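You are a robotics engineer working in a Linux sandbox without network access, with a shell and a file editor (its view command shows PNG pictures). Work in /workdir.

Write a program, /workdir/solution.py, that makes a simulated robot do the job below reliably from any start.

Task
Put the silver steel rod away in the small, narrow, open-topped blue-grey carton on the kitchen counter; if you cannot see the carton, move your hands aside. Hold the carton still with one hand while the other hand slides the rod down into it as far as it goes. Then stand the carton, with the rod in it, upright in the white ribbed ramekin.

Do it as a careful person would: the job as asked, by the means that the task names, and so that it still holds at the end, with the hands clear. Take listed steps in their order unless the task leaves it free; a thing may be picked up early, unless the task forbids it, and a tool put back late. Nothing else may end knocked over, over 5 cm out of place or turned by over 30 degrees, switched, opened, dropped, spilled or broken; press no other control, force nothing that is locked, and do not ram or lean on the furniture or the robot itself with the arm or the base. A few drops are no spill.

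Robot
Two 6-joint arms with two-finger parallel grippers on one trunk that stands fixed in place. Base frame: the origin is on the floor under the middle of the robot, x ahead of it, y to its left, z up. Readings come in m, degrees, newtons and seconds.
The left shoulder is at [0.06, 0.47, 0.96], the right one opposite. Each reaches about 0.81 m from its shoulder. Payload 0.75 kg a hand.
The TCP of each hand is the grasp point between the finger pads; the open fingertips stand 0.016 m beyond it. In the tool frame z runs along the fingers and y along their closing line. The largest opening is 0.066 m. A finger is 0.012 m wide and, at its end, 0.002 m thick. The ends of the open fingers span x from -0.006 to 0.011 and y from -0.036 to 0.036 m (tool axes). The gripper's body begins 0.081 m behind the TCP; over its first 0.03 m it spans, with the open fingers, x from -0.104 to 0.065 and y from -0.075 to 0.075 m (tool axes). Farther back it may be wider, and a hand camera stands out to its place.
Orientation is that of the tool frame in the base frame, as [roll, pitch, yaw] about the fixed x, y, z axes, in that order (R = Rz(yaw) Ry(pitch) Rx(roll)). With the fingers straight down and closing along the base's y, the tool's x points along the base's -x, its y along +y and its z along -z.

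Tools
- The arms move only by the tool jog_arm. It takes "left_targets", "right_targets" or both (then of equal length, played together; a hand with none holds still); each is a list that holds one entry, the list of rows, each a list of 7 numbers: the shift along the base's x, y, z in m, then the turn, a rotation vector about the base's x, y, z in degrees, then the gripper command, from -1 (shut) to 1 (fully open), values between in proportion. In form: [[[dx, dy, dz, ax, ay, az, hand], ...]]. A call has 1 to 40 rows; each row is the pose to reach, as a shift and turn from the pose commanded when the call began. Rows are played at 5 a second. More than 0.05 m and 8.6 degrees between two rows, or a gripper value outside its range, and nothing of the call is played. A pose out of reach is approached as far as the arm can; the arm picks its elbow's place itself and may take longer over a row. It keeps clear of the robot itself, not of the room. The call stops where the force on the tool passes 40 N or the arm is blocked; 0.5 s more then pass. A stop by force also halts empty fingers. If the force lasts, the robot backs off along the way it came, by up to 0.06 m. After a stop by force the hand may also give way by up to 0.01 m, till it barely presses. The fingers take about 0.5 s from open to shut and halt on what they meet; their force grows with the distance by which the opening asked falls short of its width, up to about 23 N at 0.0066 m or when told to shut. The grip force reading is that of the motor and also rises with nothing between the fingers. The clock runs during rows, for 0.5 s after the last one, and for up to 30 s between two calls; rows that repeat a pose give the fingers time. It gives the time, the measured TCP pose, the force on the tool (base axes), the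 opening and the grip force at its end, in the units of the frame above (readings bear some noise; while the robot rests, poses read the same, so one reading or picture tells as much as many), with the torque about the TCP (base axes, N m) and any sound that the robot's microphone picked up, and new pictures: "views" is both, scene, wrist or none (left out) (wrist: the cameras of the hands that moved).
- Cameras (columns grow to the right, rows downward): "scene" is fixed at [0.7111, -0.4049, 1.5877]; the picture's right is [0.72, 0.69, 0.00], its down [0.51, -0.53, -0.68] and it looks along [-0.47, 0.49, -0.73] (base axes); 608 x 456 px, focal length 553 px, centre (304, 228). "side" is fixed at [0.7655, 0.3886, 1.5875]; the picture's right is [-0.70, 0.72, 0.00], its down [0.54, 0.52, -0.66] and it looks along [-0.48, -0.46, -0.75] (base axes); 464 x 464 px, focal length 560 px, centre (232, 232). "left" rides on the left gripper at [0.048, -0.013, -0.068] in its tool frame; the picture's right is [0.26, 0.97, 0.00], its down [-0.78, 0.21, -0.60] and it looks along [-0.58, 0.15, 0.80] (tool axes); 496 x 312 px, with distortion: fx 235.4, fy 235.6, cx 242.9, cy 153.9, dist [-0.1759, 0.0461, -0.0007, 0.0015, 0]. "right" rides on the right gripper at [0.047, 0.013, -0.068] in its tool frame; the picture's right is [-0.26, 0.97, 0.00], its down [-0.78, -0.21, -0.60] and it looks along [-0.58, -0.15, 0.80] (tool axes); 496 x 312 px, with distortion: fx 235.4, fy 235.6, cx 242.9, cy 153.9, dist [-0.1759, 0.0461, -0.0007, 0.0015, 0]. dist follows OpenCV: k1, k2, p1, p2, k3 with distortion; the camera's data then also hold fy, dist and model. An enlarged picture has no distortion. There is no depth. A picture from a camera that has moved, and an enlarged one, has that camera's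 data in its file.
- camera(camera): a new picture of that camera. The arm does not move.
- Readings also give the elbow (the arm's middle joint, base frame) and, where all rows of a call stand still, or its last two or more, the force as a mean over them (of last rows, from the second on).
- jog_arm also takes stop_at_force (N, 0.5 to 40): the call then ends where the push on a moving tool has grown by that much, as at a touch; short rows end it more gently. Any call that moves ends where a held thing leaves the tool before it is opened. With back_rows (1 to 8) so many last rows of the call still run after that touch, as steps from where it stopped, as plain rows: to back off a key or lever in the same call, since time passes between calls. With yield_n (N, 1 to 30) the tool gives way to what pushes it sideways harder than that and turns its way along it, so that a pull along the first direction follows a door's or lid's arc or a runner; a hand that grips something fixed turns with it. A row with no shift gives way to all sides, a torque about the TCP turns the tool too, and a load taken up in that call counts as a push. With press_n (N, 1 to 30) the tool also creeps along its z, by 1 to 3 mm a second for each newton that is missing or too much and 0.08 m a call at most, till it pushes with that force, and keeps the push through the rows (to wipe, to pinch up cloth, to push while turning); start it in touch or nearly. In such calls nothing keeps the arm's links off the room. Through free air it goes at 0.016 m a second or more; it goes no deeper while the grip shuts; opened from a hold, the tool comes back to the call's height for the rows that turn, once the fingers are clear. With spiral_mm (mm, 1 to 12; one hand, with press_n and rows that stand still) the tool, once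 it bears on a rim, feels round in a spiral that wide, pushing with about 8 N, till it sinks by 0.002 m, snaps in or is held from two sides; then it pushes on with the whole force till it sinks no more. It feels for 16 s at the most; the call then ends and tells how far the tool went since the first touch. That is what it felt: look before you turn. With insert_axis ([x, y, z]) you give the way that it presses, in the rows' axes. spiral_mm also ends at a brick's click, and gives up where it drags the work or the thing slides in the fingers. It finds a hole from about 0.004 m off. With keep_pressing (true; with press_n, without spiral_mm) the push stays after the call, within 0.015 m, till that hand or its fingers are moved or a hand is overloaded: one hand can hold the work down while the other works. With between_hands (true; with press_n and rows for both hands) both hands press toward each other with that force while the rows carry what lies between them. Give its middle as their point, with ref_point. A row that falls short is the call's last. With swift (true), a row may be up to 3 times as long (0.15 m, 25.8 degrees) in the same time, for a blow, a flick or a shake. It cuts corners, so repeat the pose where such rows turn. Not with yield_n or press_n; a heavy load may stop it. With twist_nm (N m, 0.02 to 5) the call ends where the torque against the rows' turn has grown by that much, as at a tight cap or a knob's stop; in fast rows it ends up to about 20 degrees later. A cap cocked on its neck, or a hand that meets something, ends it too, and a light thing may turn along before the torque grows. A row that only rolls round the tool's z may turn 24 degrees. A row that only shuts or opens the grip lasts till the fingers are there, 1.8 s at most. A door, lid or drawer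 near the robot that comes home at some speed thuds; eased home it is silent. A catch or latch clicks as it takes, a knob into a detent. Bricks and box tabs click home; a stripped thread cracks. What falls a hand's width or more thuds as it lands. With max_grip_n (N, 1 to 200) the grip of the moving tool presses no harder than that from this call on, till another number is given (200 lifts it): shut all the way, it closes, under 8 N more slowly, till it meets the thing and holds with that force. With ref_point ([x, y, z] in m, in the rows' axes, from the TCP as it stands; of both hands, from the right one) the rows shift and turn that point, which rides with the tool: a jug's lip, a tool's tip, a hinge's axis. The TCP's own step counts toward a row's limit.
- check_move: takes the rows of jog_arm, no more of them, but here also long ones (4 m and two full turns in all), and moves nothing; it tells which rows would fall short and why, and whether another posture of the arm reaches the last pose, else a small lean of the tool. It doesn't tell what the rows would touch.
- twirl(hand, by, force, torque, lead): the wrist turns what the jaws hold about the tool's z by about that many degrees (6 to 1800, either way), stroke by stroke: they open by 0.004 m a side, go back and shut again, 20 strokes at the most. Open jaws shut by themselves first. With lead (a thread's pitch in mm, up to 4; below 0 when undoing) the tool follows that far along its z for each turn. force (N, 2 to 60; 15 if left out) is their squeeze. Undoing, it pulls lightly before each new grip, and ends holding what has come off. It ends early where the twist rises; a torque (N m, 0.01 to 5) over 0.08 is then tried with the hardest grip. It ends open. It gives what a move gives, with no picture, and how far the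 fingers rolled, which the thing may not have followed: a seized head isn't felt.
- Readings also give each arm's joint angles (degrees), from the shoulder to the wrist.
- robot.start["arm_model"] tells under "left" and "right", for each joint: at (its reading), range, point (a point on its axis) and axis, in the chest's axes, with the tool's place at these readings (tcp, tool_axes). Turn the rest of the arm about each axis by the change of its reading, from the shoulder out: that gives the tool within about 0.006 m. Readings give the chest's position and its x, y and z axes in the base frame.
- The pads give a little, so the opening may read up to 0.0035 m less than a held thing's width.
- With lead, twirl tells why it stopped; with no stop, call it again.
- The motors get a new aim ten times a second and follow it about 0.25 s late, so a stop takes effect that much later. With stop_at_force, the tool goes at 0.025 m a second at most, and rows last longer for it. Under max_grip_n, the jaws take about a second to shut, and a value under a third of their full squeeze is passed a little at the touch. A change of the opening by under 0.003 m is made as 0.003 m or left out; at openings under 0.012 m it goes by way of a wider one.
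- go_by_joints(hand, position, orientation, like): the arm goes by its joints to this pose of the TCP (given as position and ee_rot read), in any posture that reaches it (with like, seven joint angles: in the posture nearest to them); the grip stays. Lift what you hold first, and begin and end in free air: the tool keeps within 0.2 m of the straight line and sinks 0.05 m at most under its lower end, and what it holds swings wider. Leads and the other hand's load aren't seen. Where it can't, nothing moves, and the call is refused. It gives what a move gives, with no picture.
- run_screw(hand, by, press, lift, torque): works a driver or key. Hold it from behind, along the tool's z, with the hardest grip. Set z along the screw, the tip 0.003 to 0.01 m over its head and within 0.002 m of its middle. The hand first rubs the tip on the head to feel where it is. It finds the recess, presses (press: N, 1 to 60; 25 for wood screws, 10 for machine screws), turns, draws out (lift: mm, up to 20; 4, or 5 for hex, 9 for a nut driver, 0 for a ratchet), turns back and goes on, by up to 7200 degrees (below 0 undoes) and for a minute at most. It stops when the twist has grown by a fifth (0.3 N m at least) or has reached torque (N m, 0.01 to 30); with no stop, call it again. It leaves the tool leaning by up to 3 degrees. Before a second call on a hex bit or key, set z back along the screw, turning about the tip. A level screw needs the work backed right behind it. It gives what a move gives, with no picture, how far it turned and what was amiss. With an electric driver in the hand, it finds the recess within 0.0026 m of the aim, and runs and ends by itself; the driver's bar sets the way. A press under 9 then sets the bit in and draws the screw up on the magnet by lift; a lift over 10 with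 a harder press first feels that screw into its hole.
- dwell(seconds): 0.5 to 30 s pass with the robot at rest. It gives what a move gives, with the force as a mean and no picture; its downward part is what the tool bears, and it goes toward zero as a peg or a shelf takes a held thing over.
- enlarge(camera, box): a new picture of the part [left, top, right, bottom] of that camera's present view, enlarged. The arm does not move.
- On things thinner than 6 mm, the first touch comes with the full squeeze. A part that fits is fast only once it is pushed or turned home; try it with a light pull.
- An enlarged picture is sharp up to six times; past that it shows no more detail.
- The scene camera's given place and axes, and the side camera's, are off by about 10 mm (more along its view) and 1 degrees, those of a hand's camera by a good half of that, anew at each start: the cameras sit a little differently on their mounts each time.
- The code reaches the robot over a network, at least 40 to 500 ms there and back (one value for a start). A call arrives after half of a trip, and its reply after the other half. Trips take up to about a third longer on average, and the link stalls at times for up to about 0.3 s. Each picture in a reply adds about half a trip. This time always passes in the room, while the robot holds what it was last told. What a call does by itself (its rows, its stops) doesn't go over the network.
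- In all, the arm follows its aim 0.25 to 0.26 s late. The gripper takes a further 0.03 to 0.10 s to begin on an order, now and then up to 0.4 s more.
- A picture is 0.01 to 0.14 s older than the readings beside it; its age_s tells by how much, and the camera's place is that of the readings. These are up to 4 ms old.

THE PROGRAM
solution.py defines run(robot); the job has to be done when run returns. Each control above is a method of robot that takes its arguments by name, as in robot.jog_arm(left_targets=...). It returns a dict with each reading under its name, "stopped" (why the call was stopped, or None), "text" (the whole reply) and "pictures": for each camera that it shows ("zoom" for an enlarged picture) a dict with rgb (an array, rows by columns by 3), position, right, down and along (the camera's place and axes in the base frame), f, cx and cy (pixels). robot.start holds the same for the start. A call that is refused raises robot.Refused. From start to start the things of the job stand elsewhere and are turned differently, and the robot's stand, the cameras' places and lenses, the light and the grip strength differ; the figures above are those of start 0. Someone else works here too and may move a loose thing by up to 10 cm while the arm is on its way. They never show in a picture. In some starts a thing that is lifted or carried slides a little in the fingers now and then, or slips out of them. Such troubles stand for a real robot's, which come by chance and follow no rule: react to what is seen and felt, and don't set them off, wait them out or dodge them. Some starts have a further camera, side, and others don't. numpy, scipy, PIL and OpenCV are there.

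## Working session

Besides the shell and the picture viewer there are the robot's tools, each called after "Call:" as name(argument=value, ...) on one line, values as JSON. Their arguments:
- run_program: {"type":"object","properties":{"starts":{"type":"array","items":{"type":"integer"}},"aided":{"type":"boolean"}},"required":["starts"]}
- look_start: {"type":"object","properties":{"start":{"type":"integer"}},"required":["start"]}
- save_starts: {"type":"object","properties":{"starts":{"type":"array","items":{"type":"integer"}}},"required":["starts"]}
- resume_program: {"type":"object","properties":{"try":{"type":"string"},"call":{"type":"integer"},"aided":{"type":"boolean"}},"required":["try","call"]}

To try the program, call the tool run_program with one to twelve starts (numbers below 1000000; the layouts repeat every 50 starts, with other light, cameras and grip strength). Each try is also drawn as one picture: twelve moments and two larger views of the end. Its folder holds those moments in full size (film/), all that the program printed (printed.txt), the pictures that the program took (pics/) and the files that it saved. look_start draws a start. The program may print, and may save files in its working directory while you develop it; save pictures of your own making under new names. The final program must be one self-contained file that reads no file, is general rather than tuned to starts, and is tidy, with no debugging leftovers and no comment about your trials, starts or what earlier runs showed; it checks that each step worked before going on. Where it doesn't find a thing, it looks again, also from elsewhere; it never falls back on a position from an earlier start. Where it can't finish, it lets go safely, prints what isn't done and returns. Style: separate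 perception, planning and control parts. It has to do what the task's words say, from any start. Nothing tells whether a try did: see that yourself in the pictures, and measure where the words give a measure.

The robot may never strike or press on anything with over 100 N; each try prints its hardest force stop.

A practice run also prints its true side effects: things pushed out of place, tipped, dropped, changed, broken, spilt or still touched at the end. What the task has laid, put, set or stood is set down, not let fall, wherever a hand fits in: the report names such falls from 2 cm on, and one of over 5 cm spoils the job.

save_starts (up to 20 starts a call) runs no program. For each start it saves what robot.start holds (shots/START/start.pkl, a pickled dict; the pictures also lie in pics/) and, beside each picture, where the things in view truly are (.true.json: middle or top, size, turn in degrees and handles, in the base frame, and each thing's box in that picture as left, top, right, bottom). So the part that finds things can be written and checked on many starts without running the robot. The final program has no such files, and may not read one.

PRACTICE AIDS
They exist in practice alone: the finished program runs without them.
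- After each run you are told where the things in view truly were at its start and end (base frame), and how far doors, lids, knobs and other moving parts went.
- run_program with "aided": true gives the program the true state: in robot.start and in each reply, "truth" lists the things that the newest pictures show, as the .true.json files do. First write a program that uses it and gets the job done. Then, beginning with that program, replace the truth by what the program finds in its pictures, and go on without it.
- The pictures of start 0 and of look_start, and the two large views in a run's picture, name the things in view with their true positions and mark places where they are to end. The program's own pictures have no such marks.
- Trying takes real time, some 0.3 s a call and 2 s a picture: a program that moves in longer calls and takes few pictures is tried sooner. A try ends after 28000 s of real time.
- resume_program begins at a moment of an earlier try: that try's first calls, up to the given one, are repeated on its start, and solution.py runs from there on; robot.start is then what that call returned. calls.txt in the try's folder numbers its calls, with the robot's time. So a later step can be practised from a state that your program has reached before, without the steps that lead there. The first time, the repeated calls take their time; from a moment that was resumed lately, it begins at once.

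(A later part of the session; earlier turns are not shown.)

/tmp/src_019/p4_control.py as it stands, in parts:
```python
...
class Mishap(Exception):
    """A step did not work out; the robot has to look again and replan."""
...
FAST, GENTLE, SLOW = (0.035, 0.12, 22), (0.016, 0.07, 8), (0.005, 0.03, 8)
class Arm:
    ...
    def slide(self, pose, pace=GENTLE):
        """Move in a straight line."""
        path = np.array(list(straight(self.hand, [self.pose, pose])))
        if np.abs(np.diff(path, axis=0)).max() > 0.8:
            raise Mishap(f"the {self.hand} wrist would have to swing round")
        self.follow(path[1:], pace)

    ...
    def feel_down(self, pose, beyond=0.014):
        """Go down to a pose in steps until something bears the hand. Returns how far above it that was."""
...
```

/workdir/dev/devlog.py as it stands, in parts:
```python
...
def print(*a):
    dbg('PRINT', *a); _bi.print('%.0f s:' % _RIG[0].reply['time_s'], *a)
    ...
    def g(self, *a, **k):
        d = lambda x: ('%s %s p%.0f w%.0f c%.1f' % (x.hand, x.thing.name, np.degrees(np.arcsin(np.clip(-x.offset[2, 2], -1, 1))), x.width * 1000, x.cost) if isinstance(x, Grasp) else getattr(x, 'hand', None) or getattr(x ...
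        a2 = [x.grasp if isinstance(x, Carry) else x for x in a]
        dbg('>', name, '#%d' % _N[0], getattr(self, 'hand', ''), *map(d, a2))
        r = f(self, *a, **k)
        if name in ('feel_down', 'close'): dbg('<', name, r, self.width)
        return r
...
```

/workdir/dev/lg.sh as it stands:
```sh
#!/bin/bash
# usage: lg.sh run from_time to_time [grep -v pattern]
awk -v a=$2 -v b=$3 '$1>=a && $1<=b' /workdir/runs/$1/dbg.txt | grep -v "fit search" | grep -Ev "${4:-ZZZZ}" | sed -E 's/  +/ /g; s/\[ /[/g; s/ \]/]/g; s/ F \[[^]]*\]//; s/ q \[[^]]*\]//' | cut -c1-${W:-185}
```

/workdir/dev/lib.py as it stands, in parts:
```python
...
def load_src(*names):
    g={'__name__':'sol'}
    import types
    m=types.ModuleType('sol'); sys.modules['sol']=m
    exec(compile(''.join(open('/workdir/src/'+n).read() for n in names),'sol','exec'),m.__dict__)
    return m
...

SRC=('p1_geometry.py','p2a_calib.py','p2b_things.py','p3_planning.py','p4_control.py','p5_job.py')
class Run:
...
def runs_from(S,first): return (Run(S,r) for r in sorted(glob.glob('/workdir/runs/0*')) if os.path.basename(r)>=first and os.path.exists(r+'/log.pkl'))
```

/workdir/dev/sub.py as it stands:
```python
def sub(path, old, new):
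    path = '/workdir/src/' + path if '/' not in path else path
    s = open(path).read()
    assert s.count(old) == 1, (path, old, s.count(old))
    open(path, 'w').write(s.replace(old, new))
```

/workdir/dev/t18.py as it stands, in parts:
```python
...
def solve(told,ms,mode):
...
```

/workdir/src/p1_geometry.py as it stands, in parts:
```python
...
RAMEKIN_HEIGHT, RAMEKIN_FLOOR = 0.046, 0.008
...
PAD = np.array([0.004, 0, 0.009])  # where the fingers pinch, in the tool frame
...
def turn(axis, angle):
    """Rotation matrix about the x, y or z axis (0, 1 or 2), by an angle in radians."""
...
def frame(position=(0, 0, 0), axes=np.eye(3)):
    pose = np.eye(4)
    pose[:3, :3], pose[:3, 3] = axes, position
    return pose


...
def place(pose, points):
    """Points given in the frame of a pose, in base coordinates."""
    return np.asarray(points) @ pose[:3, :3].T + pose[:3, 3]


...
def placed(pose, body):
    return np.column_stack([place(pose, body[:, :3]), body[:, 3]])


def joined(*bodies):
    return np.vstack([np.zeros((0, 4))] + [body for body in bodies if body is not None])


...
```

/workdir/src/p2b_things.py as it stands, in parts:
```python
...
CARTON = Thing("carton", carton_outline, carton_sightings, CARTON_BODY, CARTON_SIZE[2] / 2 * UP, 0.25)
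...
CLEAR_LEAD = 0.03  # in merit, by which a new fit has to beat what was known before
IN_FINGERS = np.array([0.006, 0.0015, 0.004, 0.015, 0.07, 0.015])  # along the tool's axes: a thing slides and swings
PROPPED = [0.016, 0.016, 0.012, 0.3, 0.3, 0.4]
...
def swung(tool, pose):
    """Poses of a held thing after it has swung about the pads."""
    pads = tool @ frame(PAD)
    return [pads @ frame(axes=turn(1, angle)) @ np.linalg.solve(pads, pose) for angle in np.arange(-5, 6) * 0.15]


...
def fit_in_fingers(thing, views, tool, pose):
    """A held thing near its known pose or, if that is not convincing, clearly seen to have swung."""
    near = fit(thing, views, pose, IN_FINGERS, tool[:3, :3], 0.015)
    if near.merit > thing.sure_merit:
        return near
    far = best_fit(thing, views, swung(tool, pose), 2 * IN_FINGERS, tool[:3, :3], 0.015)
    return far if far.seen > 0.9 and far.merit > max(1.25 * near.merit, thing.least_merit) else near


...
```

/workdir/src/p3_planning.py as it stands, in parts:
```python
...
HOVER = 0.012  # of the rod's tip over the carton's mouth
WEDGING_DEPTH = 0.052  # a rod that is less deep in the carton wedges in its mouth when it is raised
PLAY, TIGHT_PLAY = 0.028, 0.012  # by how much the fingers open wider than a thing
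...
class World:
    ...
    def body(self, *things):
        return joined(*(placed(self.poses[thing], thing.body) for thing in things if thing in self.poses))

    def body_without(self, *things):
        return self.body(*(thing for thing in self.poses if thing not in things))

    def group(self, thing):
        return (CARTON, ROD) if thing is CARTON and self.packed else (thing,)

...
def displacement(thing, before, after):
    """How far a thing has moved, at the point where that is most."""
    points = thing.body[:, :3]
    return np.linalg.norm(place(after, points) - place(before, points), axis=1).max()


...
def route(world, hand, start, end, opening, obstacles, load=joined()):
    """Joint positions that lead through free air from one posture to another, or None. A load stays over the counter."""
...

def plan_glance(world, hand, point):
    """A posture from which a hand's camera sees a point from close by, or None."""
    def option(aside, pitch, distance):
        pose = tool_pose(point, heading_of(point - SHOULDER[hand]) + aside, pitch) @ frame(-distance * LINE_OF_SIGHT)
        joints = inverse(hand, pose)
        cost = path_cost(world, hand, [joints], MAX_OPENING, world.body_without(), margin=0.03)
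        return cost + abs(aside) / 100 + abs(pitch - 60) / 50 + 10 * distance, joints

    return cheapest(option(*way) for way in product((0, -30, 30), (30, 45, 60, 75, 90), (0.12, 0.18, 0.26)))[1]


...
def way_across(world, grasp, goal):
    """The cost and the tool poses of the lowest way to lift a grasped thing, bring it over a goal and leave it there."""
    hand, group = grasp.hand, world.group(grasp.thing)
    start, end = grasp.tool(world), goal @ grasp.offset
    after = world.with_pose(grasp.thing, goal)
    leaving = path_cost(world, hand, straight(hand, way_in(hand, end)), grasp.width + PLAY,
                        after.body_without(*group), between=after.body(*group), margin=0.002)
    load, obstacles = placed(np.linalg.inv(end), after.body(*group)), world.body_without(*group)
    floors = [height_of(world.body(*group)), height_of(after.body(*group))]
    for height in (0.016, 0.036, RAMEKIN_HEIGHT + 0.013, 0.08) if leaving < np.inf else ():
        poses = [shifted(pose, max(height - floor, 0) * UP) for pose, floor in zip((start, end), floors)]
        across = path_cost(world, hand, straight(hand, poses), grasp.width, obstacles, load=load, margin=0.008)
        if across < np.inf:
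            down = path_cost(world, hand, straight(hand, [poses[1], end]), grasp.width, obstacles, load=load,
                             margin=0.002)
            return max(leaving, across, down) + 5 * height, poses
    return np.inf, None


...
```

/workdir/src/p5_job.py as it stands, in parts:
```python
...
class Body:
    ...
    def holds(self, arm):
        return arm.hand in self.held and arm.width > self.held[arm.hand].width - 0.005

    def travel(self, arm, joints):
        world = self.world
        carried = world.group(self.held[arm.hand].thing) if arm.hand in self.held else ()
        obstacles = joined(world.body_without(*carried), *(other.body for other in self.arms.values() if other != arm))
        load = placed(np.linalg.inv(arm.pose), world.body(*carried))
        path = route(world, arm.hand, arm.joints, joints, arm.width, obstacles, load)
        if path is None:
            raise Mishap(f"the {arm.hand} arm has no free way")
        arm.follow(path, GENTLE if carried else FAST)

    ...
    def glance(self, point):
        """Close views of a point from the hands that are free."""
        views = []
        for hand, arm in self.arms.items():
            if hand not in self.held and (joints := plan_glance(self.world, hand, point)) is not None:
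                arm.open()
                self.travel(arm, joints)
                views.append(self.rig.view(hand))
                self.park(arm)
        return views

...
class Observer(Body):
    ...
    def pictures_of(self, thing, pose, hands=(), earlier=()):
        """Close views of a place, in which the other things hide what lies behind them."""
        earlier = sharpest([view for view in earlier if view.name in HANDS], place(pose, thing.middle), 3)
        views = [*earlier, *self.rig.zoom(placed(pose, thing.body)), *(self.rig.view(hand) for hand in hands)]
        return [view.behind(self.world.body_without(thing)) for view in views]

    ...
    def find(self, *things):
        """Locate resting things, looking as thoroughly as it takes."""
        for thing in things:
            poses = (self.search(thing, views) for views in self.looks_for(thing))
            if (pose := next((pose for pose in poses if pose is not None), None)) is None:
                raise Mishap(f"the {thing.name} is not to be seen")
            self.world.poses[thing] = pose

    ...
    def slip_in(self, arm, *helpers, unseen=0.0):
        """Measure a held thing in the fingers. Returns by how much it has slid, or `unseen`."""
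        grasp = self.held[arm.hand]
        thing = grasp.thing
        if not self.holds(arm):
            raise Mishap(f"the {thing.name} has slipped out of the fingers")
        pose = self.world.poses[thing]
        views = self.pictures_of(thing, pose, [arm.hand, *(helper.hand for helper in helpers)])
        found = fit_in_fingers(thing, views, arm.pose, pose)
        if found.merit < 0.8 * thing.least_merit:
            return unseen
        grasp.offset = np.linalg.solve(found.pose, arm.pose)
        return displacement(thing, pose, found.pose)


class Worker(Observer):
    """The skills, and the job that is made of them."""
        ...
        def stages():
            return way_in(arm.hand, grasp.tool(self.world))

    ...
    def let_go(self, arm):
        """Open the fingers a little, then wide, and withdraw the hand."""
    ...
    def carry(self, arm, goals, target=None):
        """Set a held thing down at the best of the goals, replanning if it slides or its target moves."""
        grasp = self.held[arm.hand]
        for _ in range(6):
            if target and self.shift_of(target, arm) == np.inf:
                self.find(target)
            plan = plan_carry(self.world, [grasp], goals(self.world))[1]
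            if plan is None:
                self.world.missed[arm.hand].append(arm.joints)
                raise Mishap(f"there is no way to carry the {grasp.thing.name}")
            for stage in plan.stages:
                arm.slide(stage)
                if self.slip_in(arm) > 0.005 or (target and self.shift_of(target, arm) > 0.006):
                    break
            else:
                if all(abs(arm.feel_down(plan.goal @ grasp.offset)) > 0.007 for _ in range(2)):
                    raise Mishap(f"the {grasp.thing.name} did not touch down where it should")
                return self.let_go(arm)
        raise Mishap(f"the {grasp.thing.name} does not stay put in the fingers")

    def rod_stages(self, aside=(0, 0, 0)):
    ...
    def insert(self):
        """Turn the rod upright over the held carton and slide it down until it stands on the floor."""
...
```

View /workdir/view/a.png

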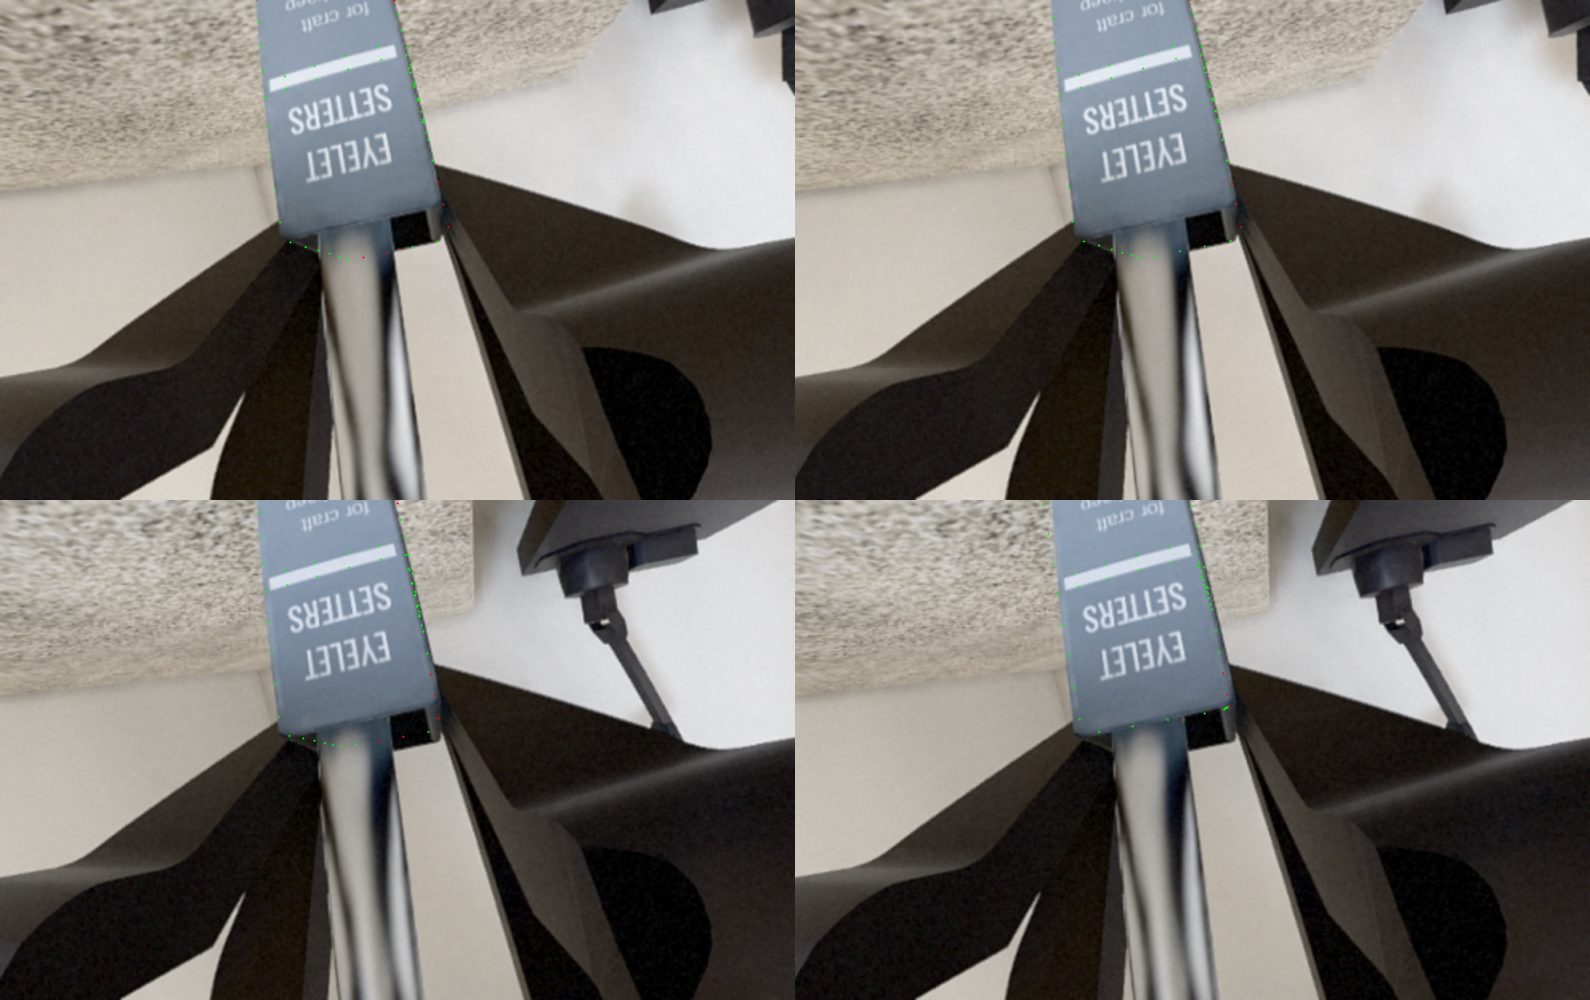

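```bash
cd /workdir; cat > /tmp/e3.py <<'EOF'
import sys; sys.path.insert(0,'dev')
from sub import sub
sub('p2b_things.py', '''    return far if far.seen > 0.9 and far.merit > max(1.25 * near.merit, thing.least_merit) else near
''', '''    telling = thing is CARTON or far.seen > WELL_SEEN  # from its own hand, the rod looks alike however it swings
    return far if telling and far.merit > max(1.25 * near.merit, thing.least_merit) else near
''')
sub('p2b_things.py', '''    """Poses of a held thing after it has swung about the pads."""
    pads = tool @ frame(PAD)
    return [pads @ frame(axes=turn(1, angle)) @ np.linalg.solve(pads, pose) for angle in np.arange(-5, 6) * 0.15]
''', '''    """Poses of a held thing after it has swung about the pads, and perhaps slid down between them."""
    pads = tool @ frame(PAD)
    return [pads @ frame(-sag * pads[2, :3] * [1, 0, 1], turn(1, angle)) @ np.linalg.solve(pads, pose)
            for sag, angle in product((0, 0.016), np.arange(-4, 5) * 0.18)]
''')
sub('p2b_things.py', '''IN_FINGERS = ''', '''WELL_SEEN = 0.9  # share of an outline that it takes more than the holding hand's camera to see
IN_FINGERS = ''')
sub('p3_planning.py', '''def plan_glance(world, hand, point):
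    """A posture from which a hand's camera sees a point from close by, or None."""
''', '''def plan_glance(world, hand, point, obstacles):
    """A posture from which a hand's camera sees a point from close by, or None."""
''')
sub('p3_planning.py', '''MAX_OPENING, world.body_without(), margin=0.03)''', '''MAX_OPENING, obstacles, margin=0.03)''')
sub('p3_planning.py', '''(0.016, 0.036, RAMEKIN_HEIGHT + 0.013, 0.08) if leaving''', '''CARRYING_HEIGHTS if leaving''')
sub('p3_planning.py', '''WEDGING_DEPTH = ''', '''# The first that is possible is taken. Over the ramekin's rim, a thing should have room to sag in the fingers.
CARRYING_HEIGHTS = 0.016, 0.036, RAMEKIN_HEIGHT + 0.032, RAMEKIN_HEIGHT + 0.013
WEDGING_DEPTH = ''')
sub('p5_job.py', '''    def travel(self, arm, joints):
        world = self.world
        carried = world.group(self.held[arm.hand].thing) if arm.hand in self.held else ()
        obstacles = joined(world.body_without(*carried), *(other.body for other in self.arms.values() if other != arm))
        load = placed(np.linalg.inv(arm.pose), world.body(*carried))
        path = route(world, arm.hand, arm.joints, joints, arm.width, obstacles, load)
''', '''    def obstacles(self, arm, *carried):
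        return joined(self.world.body_without(*carried), *(other.body for other in self.arms.values() if other != arm))

    def travel(self, arm, joints):
        world = self.world
        carried = world.group(self.held[arm.hand].thing) if arm.hand in self.held else ()
        load = placed(np.linalg.inv(arm.pose), world.body(*carried))
        path = route(world, arm.hand, arm.joints, joints, arm.width, self.obstacles(arm, *carried), load)
''')
sub('p5_job.py', '''            if hand not in self.held and (joints := plan_glance(self.world, hand, point)) is not None:
''', '''            joints = None if hand in self.held else plan_glance(self.world, hand, point, self.obstacles(arm))
            if joints is not None:
''')
sub('p5_job.py', '''        grasp = self.held[arm.hand]
        thing = grasp.thing
        if not self.holds(arm):
            raise Mishap(f"the {thing.name} has slipped out of the fingers")
        pose = self.world.poses[thing]
        views = self.pictures_of(thing, pose, [arm.hand, *(helper.hand for helper in helpers)])
        found = fit_in_fingers(thing, views, arm.pose, pose)
        if found.merit''', '''        grasp = self.held[arm.hand]
        thing, pose = grasp.thing, self.world.poses[grasp.thing]

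        def measure(*side_views):
            if not self.holds(arm):
                raise Mishap(f"the {thing.name} has slipped out of the fingers")
            views = self.pictures_of(thing, pose, [arm.hand, *(helper.hand for helper in helpers)])
            return fit_in_fingers(thing, [*views, *side_views], arm.pose, pose)

        found = measure()
        doubtful = found.merit < thing.least_merit or displacement(thing, pose, found.pose) > 0.008
        if doubtful and found.seen < WELL_SEEN and len(self.held) == 1:
            found = measure(*self.glance(place(found.pose, thing.middle)))
        if found.merit''')
sub('p5_job.py', '''                if all(abs(arm.feel_down(plan.goal @ grasp.offset)) > 0.007 for _ in range(2)):
                    raise Mishap(f"the {grasp.thing.name} did not touch down where it should")
                return self.let_go(arm)
        raise Mishap(f"the {grasp.thing.name} does not stay put in the fingers")
''', '''                if any(abs(arm.feel_down(plan.goal @ grasp.offset)) < 0.007 for _ in range(2)):
                    return self.let_go(arm)
        raise Mishap(f"the {grasp.thing.name} does not come to rest where it should")
''')
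sub('p5_job.py', '''        for _ in range(6):
            if target''', '''        for _ in range(5):
            if target''')
EOF
python /tmp/e3.py; cat > dev/t65.py <<'EOF'
import sys; sys.path.insert(0,'dev')
from lib import *
S=load_src(*SRC)
m=lambda g:g['quality']*g['seen']/(g['seen']+.3)
A=[]
for R in runs_from(S,'018'):
    F=R.fits
    for i,f in enumerate(F):
        if f['who']!=['slip_in'] or F[i-1]['views']==f['views']: continue
        A.append((f['thing'],len(f['views']),m(f),f['seen'],R.name,f['views']))
for th in ('carton','rod'):
    B=[a for a in A if a[0]==th and a[1]<=2]
    print(th,len(B),'seen pct',np.percentile([a[3] for a in B],[5,25,50,75,95]),'merit',np.percentile([a[2] for a in B],[5,25,50,75,95]))
    print([(a[4][4:],round(float(a[2]),2),round(a[3],2)) for a in B if a[2]<(0.25 if th=='carton' else .29)])
EOF
python dev/t65.py
```

```text
carton 244 seen pct [0.725 1.066 1.402 1.606 1.814] merit [0.295 0.357 0.399 0.434 0.483]
[('start64', 0.23, 0.75), ('start64', 0.21, 0.73), ('start64', 0.19, 1.54), ('start78', 0.22, 0.73), ('start78', 0.22, 0.72)]
rod 71 seen pct [0.449 0.912 1.073 1.233 1.379] merit [0.268 0.307 0.348 0.365 0.385]
[('start33', 0.29, 0.78), ('start35', 0.28, 1.24), ('start53', 0.26, 1.02), ('start56', 0.28, 0.42), ('start62', 0.27, 1.11), ('start67', 0.29, 1.01), ('start67', 0.28, 1.22), ('start68', 0.24, 0.41), ('start70', 0.25, 0.64), ('start70', 0.27, 0.49), ('start76', 0.28, 0.4), ('start80', 0.27, 0.41), ('start82', 0.28, 0.84)]
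```

```bash
cd /workdir; cat > /tmp/e4.py <<'EOF'
import sys; sys.path.insert(0,'dev')
from sub import sub
sub('p3_planning.py', '''    for height in CARRYING_HEIGHTS if leaving < np.inf else ():
''', '''    heights = [height for height in CARRYING_HEIGHTS if height > min(floors[0], 0.06) - 0.012]
    for height in heights if leaving < np.inf else ():
''')
sub('p5_job.py', '''                    return self.let_go(arm)
        raise''', '''                    return self.let_go(arm)
                arm.slide(plan.stages[-1], SLOW)
                if target:
                    self.find(target)
        raise''')
EOF
python /tmp/e4.py; grep -n "plan_glance" dev/*.py | head; ./build.sh; (timeout 560 python dev/t33.py 0 20 | cut -c1-200) & (timeout 560 python dev/t45.py packed 0 40 | cut -c1-150 | tail -42); wait
```

```text
dev/t44.py:7:        q=S.plan_glance(w,h,P)
1893 solution.py
0 pack r p25 w22 c0.8 2.3 carry 1.2 e61 | DONE t1
1 move c l p25 w32 c0.2 0.3 e38 | pack r p25 w22 c0.0 1.0 carry 1.0 e50 | DONE t3
2 move c l p45 w22 c0.0 0.4 e46 | pack r p25 w22 c0.0 1.0 carry 1.0 e68 | DONE t4
3 move c l p60 w22 c0.0 0.4 e52 | pack r p25 w22 c0.0 1.0 carry 1.0 e57 | DONE t4
4 move c r p45 w22 c0.0 0.2 e49 | pack r p25 w22 c0.0 1.0 carry 1.0 e65 | DONE t4
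5 move c l p60 w22 c0.0 0.5 e52 | pack r p25 w22 c0.0 1.0 carry 1.0 e57 | DONE t4
6 move c l p25 w32 c0.2 0.3 e63 | pack r p25 w22 c0.0 1.0 carry 1.0 e56 | DONE t4
7 move c l p25 w22 c0.0 0.3 e58 | pack r p25 w22 c0.0 0.9 carry 0.9 e54 | DONE t3
8 move c l p60 w22 c0.0 0.4 e49 | pack r p25 w22 c0.0 1.1 carry 1.1 e54 | DONE t5
9 move c l p60 w22 c0.0 0.4 e52 | pack r p25 w22 c0.0 0.9 carry 0.9 e57 | DONE t3
10 move c l p35 w32 c0.2 2.2 e35 | pack r p25 w22 c0.0 1.0 carry 1.0 e71 | DONE t4
11 pack r p25 w22 c0.4 1.6 carry 1.2 e71 | DONE t1
12 move c l p35 w22 c0.4 0.7 e38 | pack r p25 w22 c0.0 1.1 carry 1.1 e66 | DONE t4
13 move c l p35 w22 c0.1 0.8 e37 | pack r p25 w22 c0.0 1.0 carry 1.0 e56 | DONE t4
14 move c l p35 w22 c0.0 0.5 e42 | pack r p25 w22 c0.0 1.0 carry 1.0 e59 | DONE t4
15 pack r p20 w22 c0.5 1.9 carry 1.4 e95 | DONE t2
16 move c l p25 w22 c0.0 0.3 e67 | pack r p25 w22 c0.0 1.0 carry 1.0 e65 | DONE t5
17 move c l p25 w22 c0.0 0.2 e73 | pack r p25 w22 c0.0 1.1 carry 1.1 e69 | DONE t6
18 pack r p25 w22 c0.0 1.0 carry 0.9 e49 | DONE t1
19 pack r p25 w22 c0.0 1.5 carry 1.2 e59 | DONE t1
0 at [ 0.46 -0.01] h-67 gap c-11 m47 deliver c r p45 w32 c0.6 5.2 e31 | DONE t7
1 at [ 0.54 -0.02] h112 gap c-11 m67 move c l p45 w32 c0.5 0.7 e41 | deliver c r p35 w22 c0.0 0.9 e40 | DONE t6
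2 at [ 0.45 -0.02] h-144 gap c-11 m113 deliver c r p35 w32 c0.3 1.6 e66 | DONE t1
3 at [0.38 0.08] h34 gap c-11 m239 move c l p25 w22 c0.0 0.7 e50 | deliver c r p45 w22 c0.0 0.8 e52 | DONE t8
4 at [ 0.49 -0.16] h-141 gap c-11 m14 move c r p15 w22 c8.7 0.7 e48 | deliver c r p35 w22 c0.0 1.2 e53 | DONE t2
5 at [ 0.42 -0.09] h19 gap c-11 m24 move c r p-25 w22 c3.2 0.8 e60 | move c l p45 w22 c0.7 1.0 e51 | deliver c r p45 w22 c0.0 0.8 e52 | DONE t10
6 at [ 0.54 -0.05] h3 gap c-11 m64 move c r p-45 w22 c0.3 0.6 e38 | move c l p45 w22 c0.3 0.7 e50 | deliver c r p45 w22 c0.0 0.8 e52 | DONE t9
7 at [ 0.53 -0.02] h108 gap c-11 m1 move c l p45 w22 c0.3 1.1 e40 | deliver c r p35 w22 c0.0 0.8 e46 | DONE t8
8 at [ 0.42 -0.  ] h-47 gap c-11 m148 move c r p25 w22 c2.2 0.7 e46 | deliver c r p45 w22 c0.0 0.9 e49 | DONE t10
9 at [0.46 0.15] h-78 gap c-11 m82 move c l p10 w32 c10.9 0.6 e42 | deliver c r p45 w22 c0.0 0.8 e38 | DONE t7
10 at [ 0.44 -0.06] h-63 gap c-11 m68 deliver c r p35 w22 c0.0 1.1 e45 | DONE t1
11 at [0.38 0.1 ] h53 gap c-11 m239 move c l p25 w22 c0.0 0.8 e59 | deliver c r p45 w22 c0.0 0.8 e44 | DONE t8
12 at [0.52 0.01] h126 gap c-11 m213 move c l p45 w22 c0.6 0.8 e39 | deliver c r p45 w22 c0.0 0.9 e45 | DONE t8
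13 at [ 0.46 -0.1 ] h28 gap c-11 m68 move c r p-10 w32 c0.5 0.6 e48 | deliver c r p25 w32 c0.2 1.5 e53 | DONE t2
14 at [0.49 0.12] h-177 gap c-11 m255 move c l p25 w22 c0.0 0.6 e44 | deliver c r p45 w22 c0.0 0.8 e45 | DONE t8
15 at [ 0.47 -0.17] h-154 gap c-11 m14 move c r p0 w32 c9.1 0.6 e52 | deliver c r p25 w32 c0.3 1.5 e67 | DONE t2
16 at [0.44 0.01] h-136 gap c-11 m59 deliver c r p30 w22 c0.3 1.4 e48 | DONE t1
17 at [ 0.41 -0.05] h91 gap c-11 m155 move c l p45 w22 c0.3 0.8 e48 | deliver c r p45 w22 c0.0 0.9 e49 | DONE t8
18 at [0.42 0.09] h-11 gap c-11 m62 move c l p10 w32 c15.9 0.5 e37 | deliver c l p45 w22 c0.0 0.8 e51 | DONE t8
19 at [0.47 0.03] h112 gap c-11 m202 move c l p45 w22 c0.4 0.7 e51 | deliver c r p45 w22 c0.0 0.9 e46 | DONE t6
20 at [ 0.51 -0.  ] h147 gap c-11 m55 move c l p35 w22 c0.1 0.7 e41 | deliver c r p45 w22 c0.0 0.8 e43 | DONE t7
21 at [ 0.44 -0.02] h71 gap c-11 m177 move c l p35 w32 c0.2 0.6 e38 | deliver c r p35 w22 c0.0 1.0 e47 | DONE t7
22 at [0.43 0.  ] h165 gap c-11 m90 deliver c l p25 w22 c0.0 1.5 e42 | DONE t1
23 at [ 0.5  -0.06] h-125 gap c-11 m5 move c r p15 w32 c1.4 4.8 e31 | deliver c r p35 w32 c0.2 1.4 e44 | DONE t3
24 at [ 0.51 -0.03] h-157 gap c-11 m122 deliver c r p35 w32 c0.2 1.6 e54 | DONE t1
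25 at [0.47 0.05] h1 gap c-11 m136 move c l p-45 w32 c0.5 10.5 e27 | deliver c r p30 w32 c0.5 1.6 e46 | DONE t1
26 at [0.33 0.02] h-67 gap c-11 m62 deliver c r p35 w22 c0.0 1.1 e60 | DONE t1
27 at [ 0.52 -0.06] h-25 gap c-11 m89 move c r p-25 w22 c2.5 0.5 e37 | move c l p45 w22 c2.6 1.5 e36 | deliver c r p45 w22 c0.0 0.9 e49 | DONE t7
28 at [ 0.38 -0.18] h18 gap c-11 m7 deliver c r p20 w32 c0.9 1.5 e48 | DONE t1
29 at [0.46 0.  ] h47 gap c-11 m200 move c l p10 w32 c16.6 6.6 e29 | deliver c r p45 w22 c0.0 0.9 e52 | DONE t7
30 at [0.47 0.03] h-78 gap c-11 m35 move c r p25 w22 c2.2 1.3 e42 | deliver c r p35 w22 c0.0 0.9 e44 | DONE t7
31 at [0.33 0.05] h-147 gap c-11 m232 deliver c r p35 w22 c0.0 1.4 e44 | DONE t1
32 at [0.48 0.02] h-162 gap c-11 m15 move c l p10 w32 c10.4 4.1 e33 | deliver c l p45 w22 c0.0 0.8 e39 | DONE t6
33 at [0.46 0.03] h-148 gap c-11 m163 deliver c r p35 w22 c0.0 1.3 e45 | DONE t1
34 at [0.45 0.12] h174 gap c-11 m207 move c l p25 w22 c0.0 0.6 e54 | deliver c r p45 w22 c0.0 0.8 e52 | DONE t6
35 at [0.47 0.04] h35 gap c-11 m248 move c l p10 w32 c18.7 6.9 e28 | deliver c r p45 w22 c0.0 0.9 e52 | DONE t7
36 at [0.47 0.04] h-114 gap c-11 m149 deliver c r p35 w22 c0.1 1.3 e38 | DONE t1
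37 at [ 0.55 -0.07] h69 gap c-11 m4 move c r p-25 w32 c5.6 15.6 e17 | move c l p35 w32 c0.3 0.7 e40 | deliver c r p45 w22 c0.0 0.8 e45 | DONE t7
38 at [0.51 0.01] h-59 gap c-11 m115 move c l p-45 w32 c0.6 0.3 e41 | deliver c r p35 w32 c0.2 1.8 e51 | DONE t1
39 at [ 0.51 -0.01] h-151 gap c-11 m96 deliver c r p35 w22 c0.0 1.3 e38 | DONE t1
```

Call:
run_program(starts=[78,70,77,86,87,88,89,100], aided=true)

```text
start 78: the program ran to its end; ended at 501 s after 249 calls; force stops 0; side effects: none; picture: runs/024_start78/film.png
truly, at the start (base frame, m): eyelet setter middle [0.39, 0.15, 0.895], turned -90.0 degrees; open eyelet setter carton middle [0.375, 0.045, 0.925], turned 151.0 degrees; eyelet setters carton top [0.375, 0.045, 0.894], turned 151.0 degrees; ramekin middle [0.344, -0.26, 0.913], turned 54.0 degrees
truly, at the end (base frame, m): eyelet setter middle [0.341, -0.255, 0.962], turned 80.0 degrees; open eyelet setter carton middle [0.341, -0.262, 0.933], turned 84.0 degrees; eyelet setters carton top [0.341, -0.262, 0.902], turned 84.0 degrees; ramekin middle [0.344, -0.26, 0.913], turned 54.0 degrees
236 s: Trouble: the rod is not where it was seen before.
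498 s: The rod is in the carton, and the carton stands in the ramekin.

start 70: the program ran to its end; ended at 315 s after 145 calls; force stops 0; side effects: none; picture: runs/024_start70/film.png
truly, at the start (base frame, m): eyelet setter middle [0.39, 0.2, 0.895], turned -90.0 degrees; open eyelet setter carton middle [0.469, -0.035, 0.925], turned 27.0 degrees; eyelet setters carton top [0.469, -0.035, 0.894], turned 27.0 degrees; ramekin middle [0.512, -0.124, 0.913], turned 77.0 degrees
truly, at the end (base frame, m): eyelet setter middle [0.505, -0.126, 0.962], turned 154.0 degrees; open eyelet setter carton middle [0.511, -0.123, 0.933], turned 13.0 degrees; eyelet setters carton top [0.511, -0.123, 0.902], turned 13.0 degrees; ramekin middle [0.512, -0.124, 0.913], turned 77.0 degrees; tea towel middle [0.568, -0.75, 0.893], its own corners [[0.454, -0.917, 0.891], [0.459, -0.915, 0.893], [0.458, -0.909, 0.894], [0.458, -0.904, 0.896]], 27% lying open
312 s: The rod is in the carton, and the carton stands in the ramekin.

start 77: the program ran to its end; ended at 461 s after 234 calls; force stops 0; side effects: none; picture: runs/024_start77/film.png
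truly, at the start (base frame, m): eyelet setter middle [0.34, 0.2, 0.895], turned -90.0 degrees; open eyelet setter carton middle [0.356, 0.15, 0.925], turned 18.0 degrees; eyelet setters carton top [0.356, 0.15, 0.894], turned 18.0 degrees; ramekin middle [0.55, -0.232, 0.913], turned -175.0 degrees
truly, at the end (base frame, m): eyelet setter middle [0.547, -0.238, 0.962], turned 4.0 degrees; open eyelet setter carton middle [0.552, -0.232, 0.933], turned 73.0 degrees; eyelet setters carton top [0.552, -0.232, 0.902], turned 73.0 degrees; ramekin middle [0.55, -0.232, 0.913], turned -175.0 degrees; tea towel middle [0.518, -0.75, 0.893], its own corners [[0.404, -0.917, 0.891], [0.409, -0.915, 0.893], [0.408, -0.908, 0.894], [0.408, -0.904, 0.896]], 27% lying open
231 s: Trouble: the rod is not where it was seen before.
458 s: The rod is in the carton, and the carton stands in the ramekin.

start 86: the program ran to its end; ended at 312 s after 154 calls; force stops 0; side effects: none; picture: runs/024_start86/film.png
truly, at the start (base frame, m): eyelet setter middle [0.44, 0.2, 0.895], turned -90.0 degrees; open eyelet setter carton middle [0.481, 0.053, 0.925], turned -94.0 degrees; eyelet setters carton top [0.481, 0.053, 0.894], turned -94.0 degrees; ramekin middle [0.513, -0.226, 0.913], turned 23.0 degrees
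truly, at the end (base frame, m): eyelet setter middle [0.51, -0.235, 0.96], turned 165.0 degrees; open eyelet setter carton middle [0.512, -0.23, 0.933], turned -96.0 degrees; eyelet setters carton top [0.512, -0.23, 0.902], turned -96.0 degrees; ramekin middle [0.513, -0.226, 0.913], turned 23.0 degrees
truly, parts that move: left beige cupboard door turns from 0 (shut) to 100 (open) degrees: 0 at the start, 0 to 0 on the way, 0 at the end
310 s: The rod is in the carton, and the carton stands in the ramekin.

start 87: the program ran to its end; ended at 531 s after 253 calls; force stops 0; side effects: none; picture: runs/024_start87/film.png
truly, at the start (base frame, m): eyelet setter middle [0.44, 0.25, 0.895], turned -90.0 degrees; open eyelet setter carton middle [0.582, 0.077, 0.925], turned 172.0 degrees; eyelet setters carton top [0.582, 0.077, 0.894], turned 172.0 degrees; ramekin middle [0.546, -0.156, 0.913], turned -1.0 degrees
truly, at the end (base frame, m): eyelet setter middle [0.551, -0.151, 0.962], turned 48.0 degrees; open eyelet setter carton middle [0.546, -0.156, 0.933], turned 60.0 degrees; eyelet setters carton top [0.546, -0.156, 0.902], turned 60.0 degrees; ramekin middle [0.546, -0.156, 0.913], turned -1.0 degrees
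254 s: Trouble: the rod is not where it was seen before.
528 s: The rod is in the carton, and the carton stands in the ramekin.

start 88: the program ran to its end; ended at 559 s after 265 calls; force stops 0; side effects: none; picture: runs/024_start88/film.png
truly, at the start (base frame, m): eyelet setter middle [0.44, 0.2, 0.895], turned -90.0 degrees; open eyelet setter carton middle [0.463, 0.066, 0.925], turned 11.0 degrees; eyelet setters carton top [0.463, 0.066, 0.894], turned 11.0 degrees; ramekin middle [0.651, -0.194, 0.913], turned 152.0 degrees
truly, at the end (base frame, m): eyelet setter middle [0.658, -0.191, 0.962], turned -159.0 degrees; open eyelet setter carton middle [0.651, -0.193, 0.933], turned 1.0 degrees; eyelet setters carton top [0.651, -0.193, 0.902], turned 1.0 degrees; ramekin middle [0.651, -0.194, 0.913], turned 152.0 degrees
truly, parts that move: left beige cupboard door turns from 0 (shut) to 100 (open) degrees: 0 at the start, 0 to 0 on the way, 0 at the end
168 s: Trouble: the rod is not where it was seen before.
325 s: Trouble: something is in the way of the right hand.
547 s: The rod is in the carton, and the carton stands in the ramekin.

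start 89: the program ran to its end; ended at 439 s after 184 calls; force stops 0; side effects: none; picture: runs/024_start89/film.png
truly, at the start (base frame, m): eyelet setter middle [0.39, 0.2, 0.895], turned -90.0 degrees; open eyelet setter carton middle [0.616, 0.056, 0.925], turned -53.0 degrees; eyelet setters carton top [0.616, 0.056, 0.894], turned -53.0 degrees; ramekin middle [0.527, -0.167, 0.913], turned -151.0 degrees
truly, at the end (base frame, m): eyelet setter middle [0.522, -0.171, 0.962], turned 158.0 degrees; open eyelet setter carton middle [0.527, -0.166, 0.933], turned -118.0 degrees; eyelet setters carton top [0.527, -0.166, 0.902], turned -118.0 degrees; ramekin middle [0.527, -0.167, 0.913], turned -151.0 degrees; tea towel middle [0.568, -0.75, 0.893], its own corners [[0.454, -0.917, 0.891], [0.459, -0.915, 0.893], [0.458, -0.908, 0.894], [0.458, -0.904, 0.896]], 27% lying open
433 s: The rod is in the carton, and the carton stands in the ramekin.

start 100: the program ran to its end; ended at 741 s after 360 calls; force stops 0; side effects: none; picture: runs/024_start100/film.png
truly, at the start (base frame, m): eyelet setter middle [0.44, 0.25, 0.895], turned -90.0 degrees; open eyelet setter carton middle [0.49, 0.061, 0.925], turned -141.0 degrees; eyelet setters carton top [0.49, 0.061, 0.894], turned -141.0 degrees; ramekin middle [0.422, -0.155, 0.913], turned 138.0 degrees
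truly, at the end (base frame, m): eyelet setter middle [0.415, -0.158, 0.962], turned 130.0 degrees; open eyelet setter carton middle [0.422, -0.157, 0.933], turned -167.0 degrees; eyelet setters carton top [0.422, -0.157, 0.902], turned -167.0 degrees; ramekin middle [0.422, -0.155, 0.913], turned 138.0 degrees
189 s: Trouble: the left arm was stopped: stopped in row 12 (left hand): the held thing left the tool; the commanded pose is now the measured one.
302 s: Trouble: the rod is not where it was seen before.
492 s: Trouble: the left arm was stopped: stopped in row 7 (left hand): the held thing left the tool; the commanded pose is now the measured one.
737 s: The rod is in the carton, and the carton stands in the ramekin.
```

```bash
cd /workdir; for r in 024_start78 024_start77 024_start87 024_start88 024_start100; do echo == $r; grep -B4 "Trouble: the rod is not where" runs/$r/dbg.txt | grep -v " at " | sed -E 's/  +/ /g' | cut -c1-200; done; W=220 dev/lg.sh 024_start88 290 330 "rss|fit examine" | tail -22
```

```text
== 024_start78
 236.1 fit shift_of rod [50, 51] q 0.09 seen 1.48 m 0.07 mid [0.3851 0.154 0.8955] z [-0.998 -0.065 0. ] yaw -176 d [-3.5 1.1 0. ] [-0. -0. 3.2] TRUE [-55. 78. -1.] 120.0 90
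 236.1 fit shift_of rod [50, 51] q 0.12 seen 1.45 m 0.10 mid [0.3818 0.1373 0.8955] z [-1. -0.03 0. ] yaw -178 d [ -6.8 -15.7 0. ] [-0. -0. 1.2] TRUE [-58. 61. -1.] 120.0 90
 236.1 fit shift_of rod [50, 51] q 0.12 seen 1.45 m 0.10 mid [0.3818 0.1393 0.8955] z [ 1. 0.012 -0. ] yaw -179 d [-0. 2. 0.] [ 0. -0. -1.1] TRUE [-58. 63. -1.] 120.0 90
 236.1 PRINT Trouble: the rod is not where it was seen before.
== 024_start77
 231.1 fit shift_of rod [50, 51] q 0.11 seen 0.94 m 0.08 mid [0.3332 0.2079 0.8955] z [-1. -0.018 0. ] yaw -179 d [-0.9 5.7 0. ] [-0. -0. 0.5] TRUE [-89. -21. -1.] 90.0 90
 231.1 fit shift_of rod [50, 51] q 0.17 seen 0.62 m 0.11 mid [0.3251 0.1892 0.8955] z [-1. 0.012 0. ] yaw 179 d [ -9.1 -13. 0. ] [ 0. -0. -1.2] TRUE [-97. -40. -1.] 90.0 90
 231.1 fit shift_of rod [50, 51] q 0.19 seen 0.66 m 0.13 mid [0.3242 0.1925 0.8955] z [ 0.995 -0.101 -0. ] yaw 174 d [-0.8 3.3 0. ] [-0. 0. -5.1] TRUE [-98. -37. -1.] 90.0 90
 231.1 PRINT Trouble: the rod is not where it was seen before.
== 024_start87
 254.1 fit shift_of rod [50, 51] q 0.12 seen 1.53 m 0.10 mid [0.4351 0.2571 0.8955] z [-0.999 0.041 0. ] yaw 178 d [-2.3 2.7 0. ] [-0. -0. -3.] TRUE [-10. 88. -1.] 130.0 90
 254.1 fit shift_of rod [50, 51] q 0.11 seen 1.41 m 0.09 mid [0.4222 0.2421 0.8955] z [-1. 0.021 0. ] yaw 179 d [-15.2 -12.3 0. ] [-0. 0. -1.9] TRUE [-23. 73. -1.] 130.0 90
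 254.1 fit shift_of rod [50, 51] q 0.15 seen 1.46 m 0.12 mid [0.4237 0.2605 0.8955] z [ 0.997 -0.072 -0. ] yaw 176 d [-11.4 3.4 0. ] [ 0. -0. -1.8] TRUE [-21. 91. -1.] 130.0 90
 254.1 PRINT Trouble: the rod is not where it was seen before.
== 024_start88
 168.2 fit shift_of rod [34, 35] q 0.08 seen 1.41 m 0.06 mid [0.4441 0.2056 0.8955] z [-1. -0.003 0. ] yaw -180 d [-0.5 6.5 0. ] [-0. -0. 0.1] TRUE [-10. 85. -1.] -51.0 90
 168.2 fit shift_of rod [34, 35] q 0.17 seen 1.20 m 0.13 mid [0.4332 0.1909 0.8955] z [-0.978 0.21 0. ] yaw 168 d [-11.4 -8.2 0. ] [ 0. -0. -12.2] TRUE [-21. 70. -1.] -51.0 90
 168.2 fit shift_of rod [34, 35] q 0.15 seen 1.17 m 0.12 mid [0.4333 0.1906 0.8955] z [ 0.969 -0.247 -0. ] yaw 166 d [ 0. -0.3 0. ] [ 0. -0. -2.2] TRUE [-21. 70. -1.] -51.0 90
 168.2 PRINT Trouble: the rod is not where it was seen before.
== 024_start100
 302.4 fit shift_of rod [61, 62] q 0.07 seen 1.33 m 0.06 mid [0.4627 0.1873 0.8955] z [-0.995 0.098 0. ] yaw 174 d [ 1.3 -2.7 0. ] [-0. -0. 4.1] TRUE [-72. -39. -1.] -97.0 90
 302.4 fit shift_of rod [61, 62] q 0.09 seen 1.42 m 0.07 mid [0.4612 0.1824 0.8955] z [-0.987 0.161 0. ] yaw 171 d [-0.2 -7.6 0. ] [0. 0. 0.4] TRUE [-74. -44. -1.] -97.0 90
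 302.4 fit shift_of rod [61, 62] q 0.12 seen 1.30 m 0.10 mid [0.4535 0.1852 0.8955] z [ 0.956 -0.292 -0. ] yaw 163 d [-7.7 2.8 0. ] [-0. -0. -7.7] TRUE [-81. -41. -1.] -97.0 90
 302.4 PRINT Trouble: the rod is not where it was seen before.
 292.7 > find #126 ramekin carton rod
 292.7 > pack #132 right carton p20 w22 c0.3 left rod p-0 w11 c0.0
 292.7 > take #132 right carton p20 w22 c0.3
 305.4 #134 right at [0.4122 0.0454 0.9932] miss [0.1 -1.8 -17.] [-1.9 0.3 -0.3] w 0.0496
 305.4 fit shift_of carton [64, 65] q 0.45 seen 1.68 m 0.38 mid [0.4674 0.0663 0.925] z [0. 0. 1.] yaw 10 d [-0.1 0.3 0.] [0. 0. -0.3] TRUE [4. -1. 0.] 10.0 0
 305.4 fit shift_of carton [64, 65] q 0.45 seen 1.68 m 0.38 mid [0.4674 0.0663 0.925] z [0. 0. 1.] yaw 10 d [-0.1 0.3 0.] [0. 0. -0.6] TRUE [4. -1. 0.] 10.0 0
 305.4 fit shift_of carton [64, 65] q 0.45 seen 1.68 m 0.38 mid [0.4674 0.0663 0.925] z [0. 0. 1.] yaw 10 d [0. -0. 0.] [0. 0. -35.3] TRUE [4. -1. 0.] 10.0 0
 311.1 #137 right at [0.4168 0.055 0.9694] miss [-0.2 0.2 0.9] [0.3 0.1 0.3] w 0.0496
 313.1 #138 right at [0.4186 0.0574 0.961] miss [-0. -0.6 0.8] [-0.1 0. -0.2] w 0.0496
 313.1 fit shift_of carton [66, 67] q 0.48 seen 1.84 m 0.41 mid [0.4672 0.0665 0.925] z [0. 0. 1.] yaw 9 d [-0.1 0.2 0.] [0. 0. -0.7] TRUE [4. -0. 0.] 10.0 0
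 313.1 fit shift_of carton [66, 67] q 0.46 seen 1.84 m 0.40 mid [0.4673 0.0665 0.925] z [0. 0. 1.] yaw 9 d [-0.1 0.1 0.] [0. 0. -0.4] TRUE [4. -1. 0.] 10.0 0
 313.1 fit shift_of carton [66, 67] q 0.49 seen 1.84 m 0.42 mid [0.4674 0.0665 0.925] z [0. 0. 1.] yaw 9 d [0.2 -0. 0.] [0. 0. 9.1] TRUE [4. -1. 0.] 10.0 0
 319.2 #141 right at [0.4487 0.0645 0.9482] miss [-1.2 1. -0.7] [0.2 -0. 0.4] w 0.0496
 321.4 #142 right at [0.4605 0.0644 0.9419] miss [0.2 -1. -3.] [-0.4 0.2 -0.2] w 0.0496
 323.1 #143 right at [0.4619 0.0673 0.9507] miss [1.7 1.9 5.9] [0.7 -0.5 -0.3] w 0.0496
 324.9 #144 right at [0.4593 0.0638 0.9382] miss [-0.9 -1.6 -6.6] [-0.6 0.6 0.1] w 0.0496
 324.9 PRINT Trouble: something is in the way of the right hand.
 324.9 > withdraw #144 
 324.9 > let_go #144 left
 324.9 > let_go #144 right
 327.2 #145 right at [0.4175 0.0594 0.9546] miss [-0.3 2.2 0.5] [-0.2 -0.5 -0.1] w 0.0496
 329.7 #146 right at [0.4113 0.0475 1.0065] miss [0.3 0.2 2.4] [0.3 0.1 0.] w 0.0496
```

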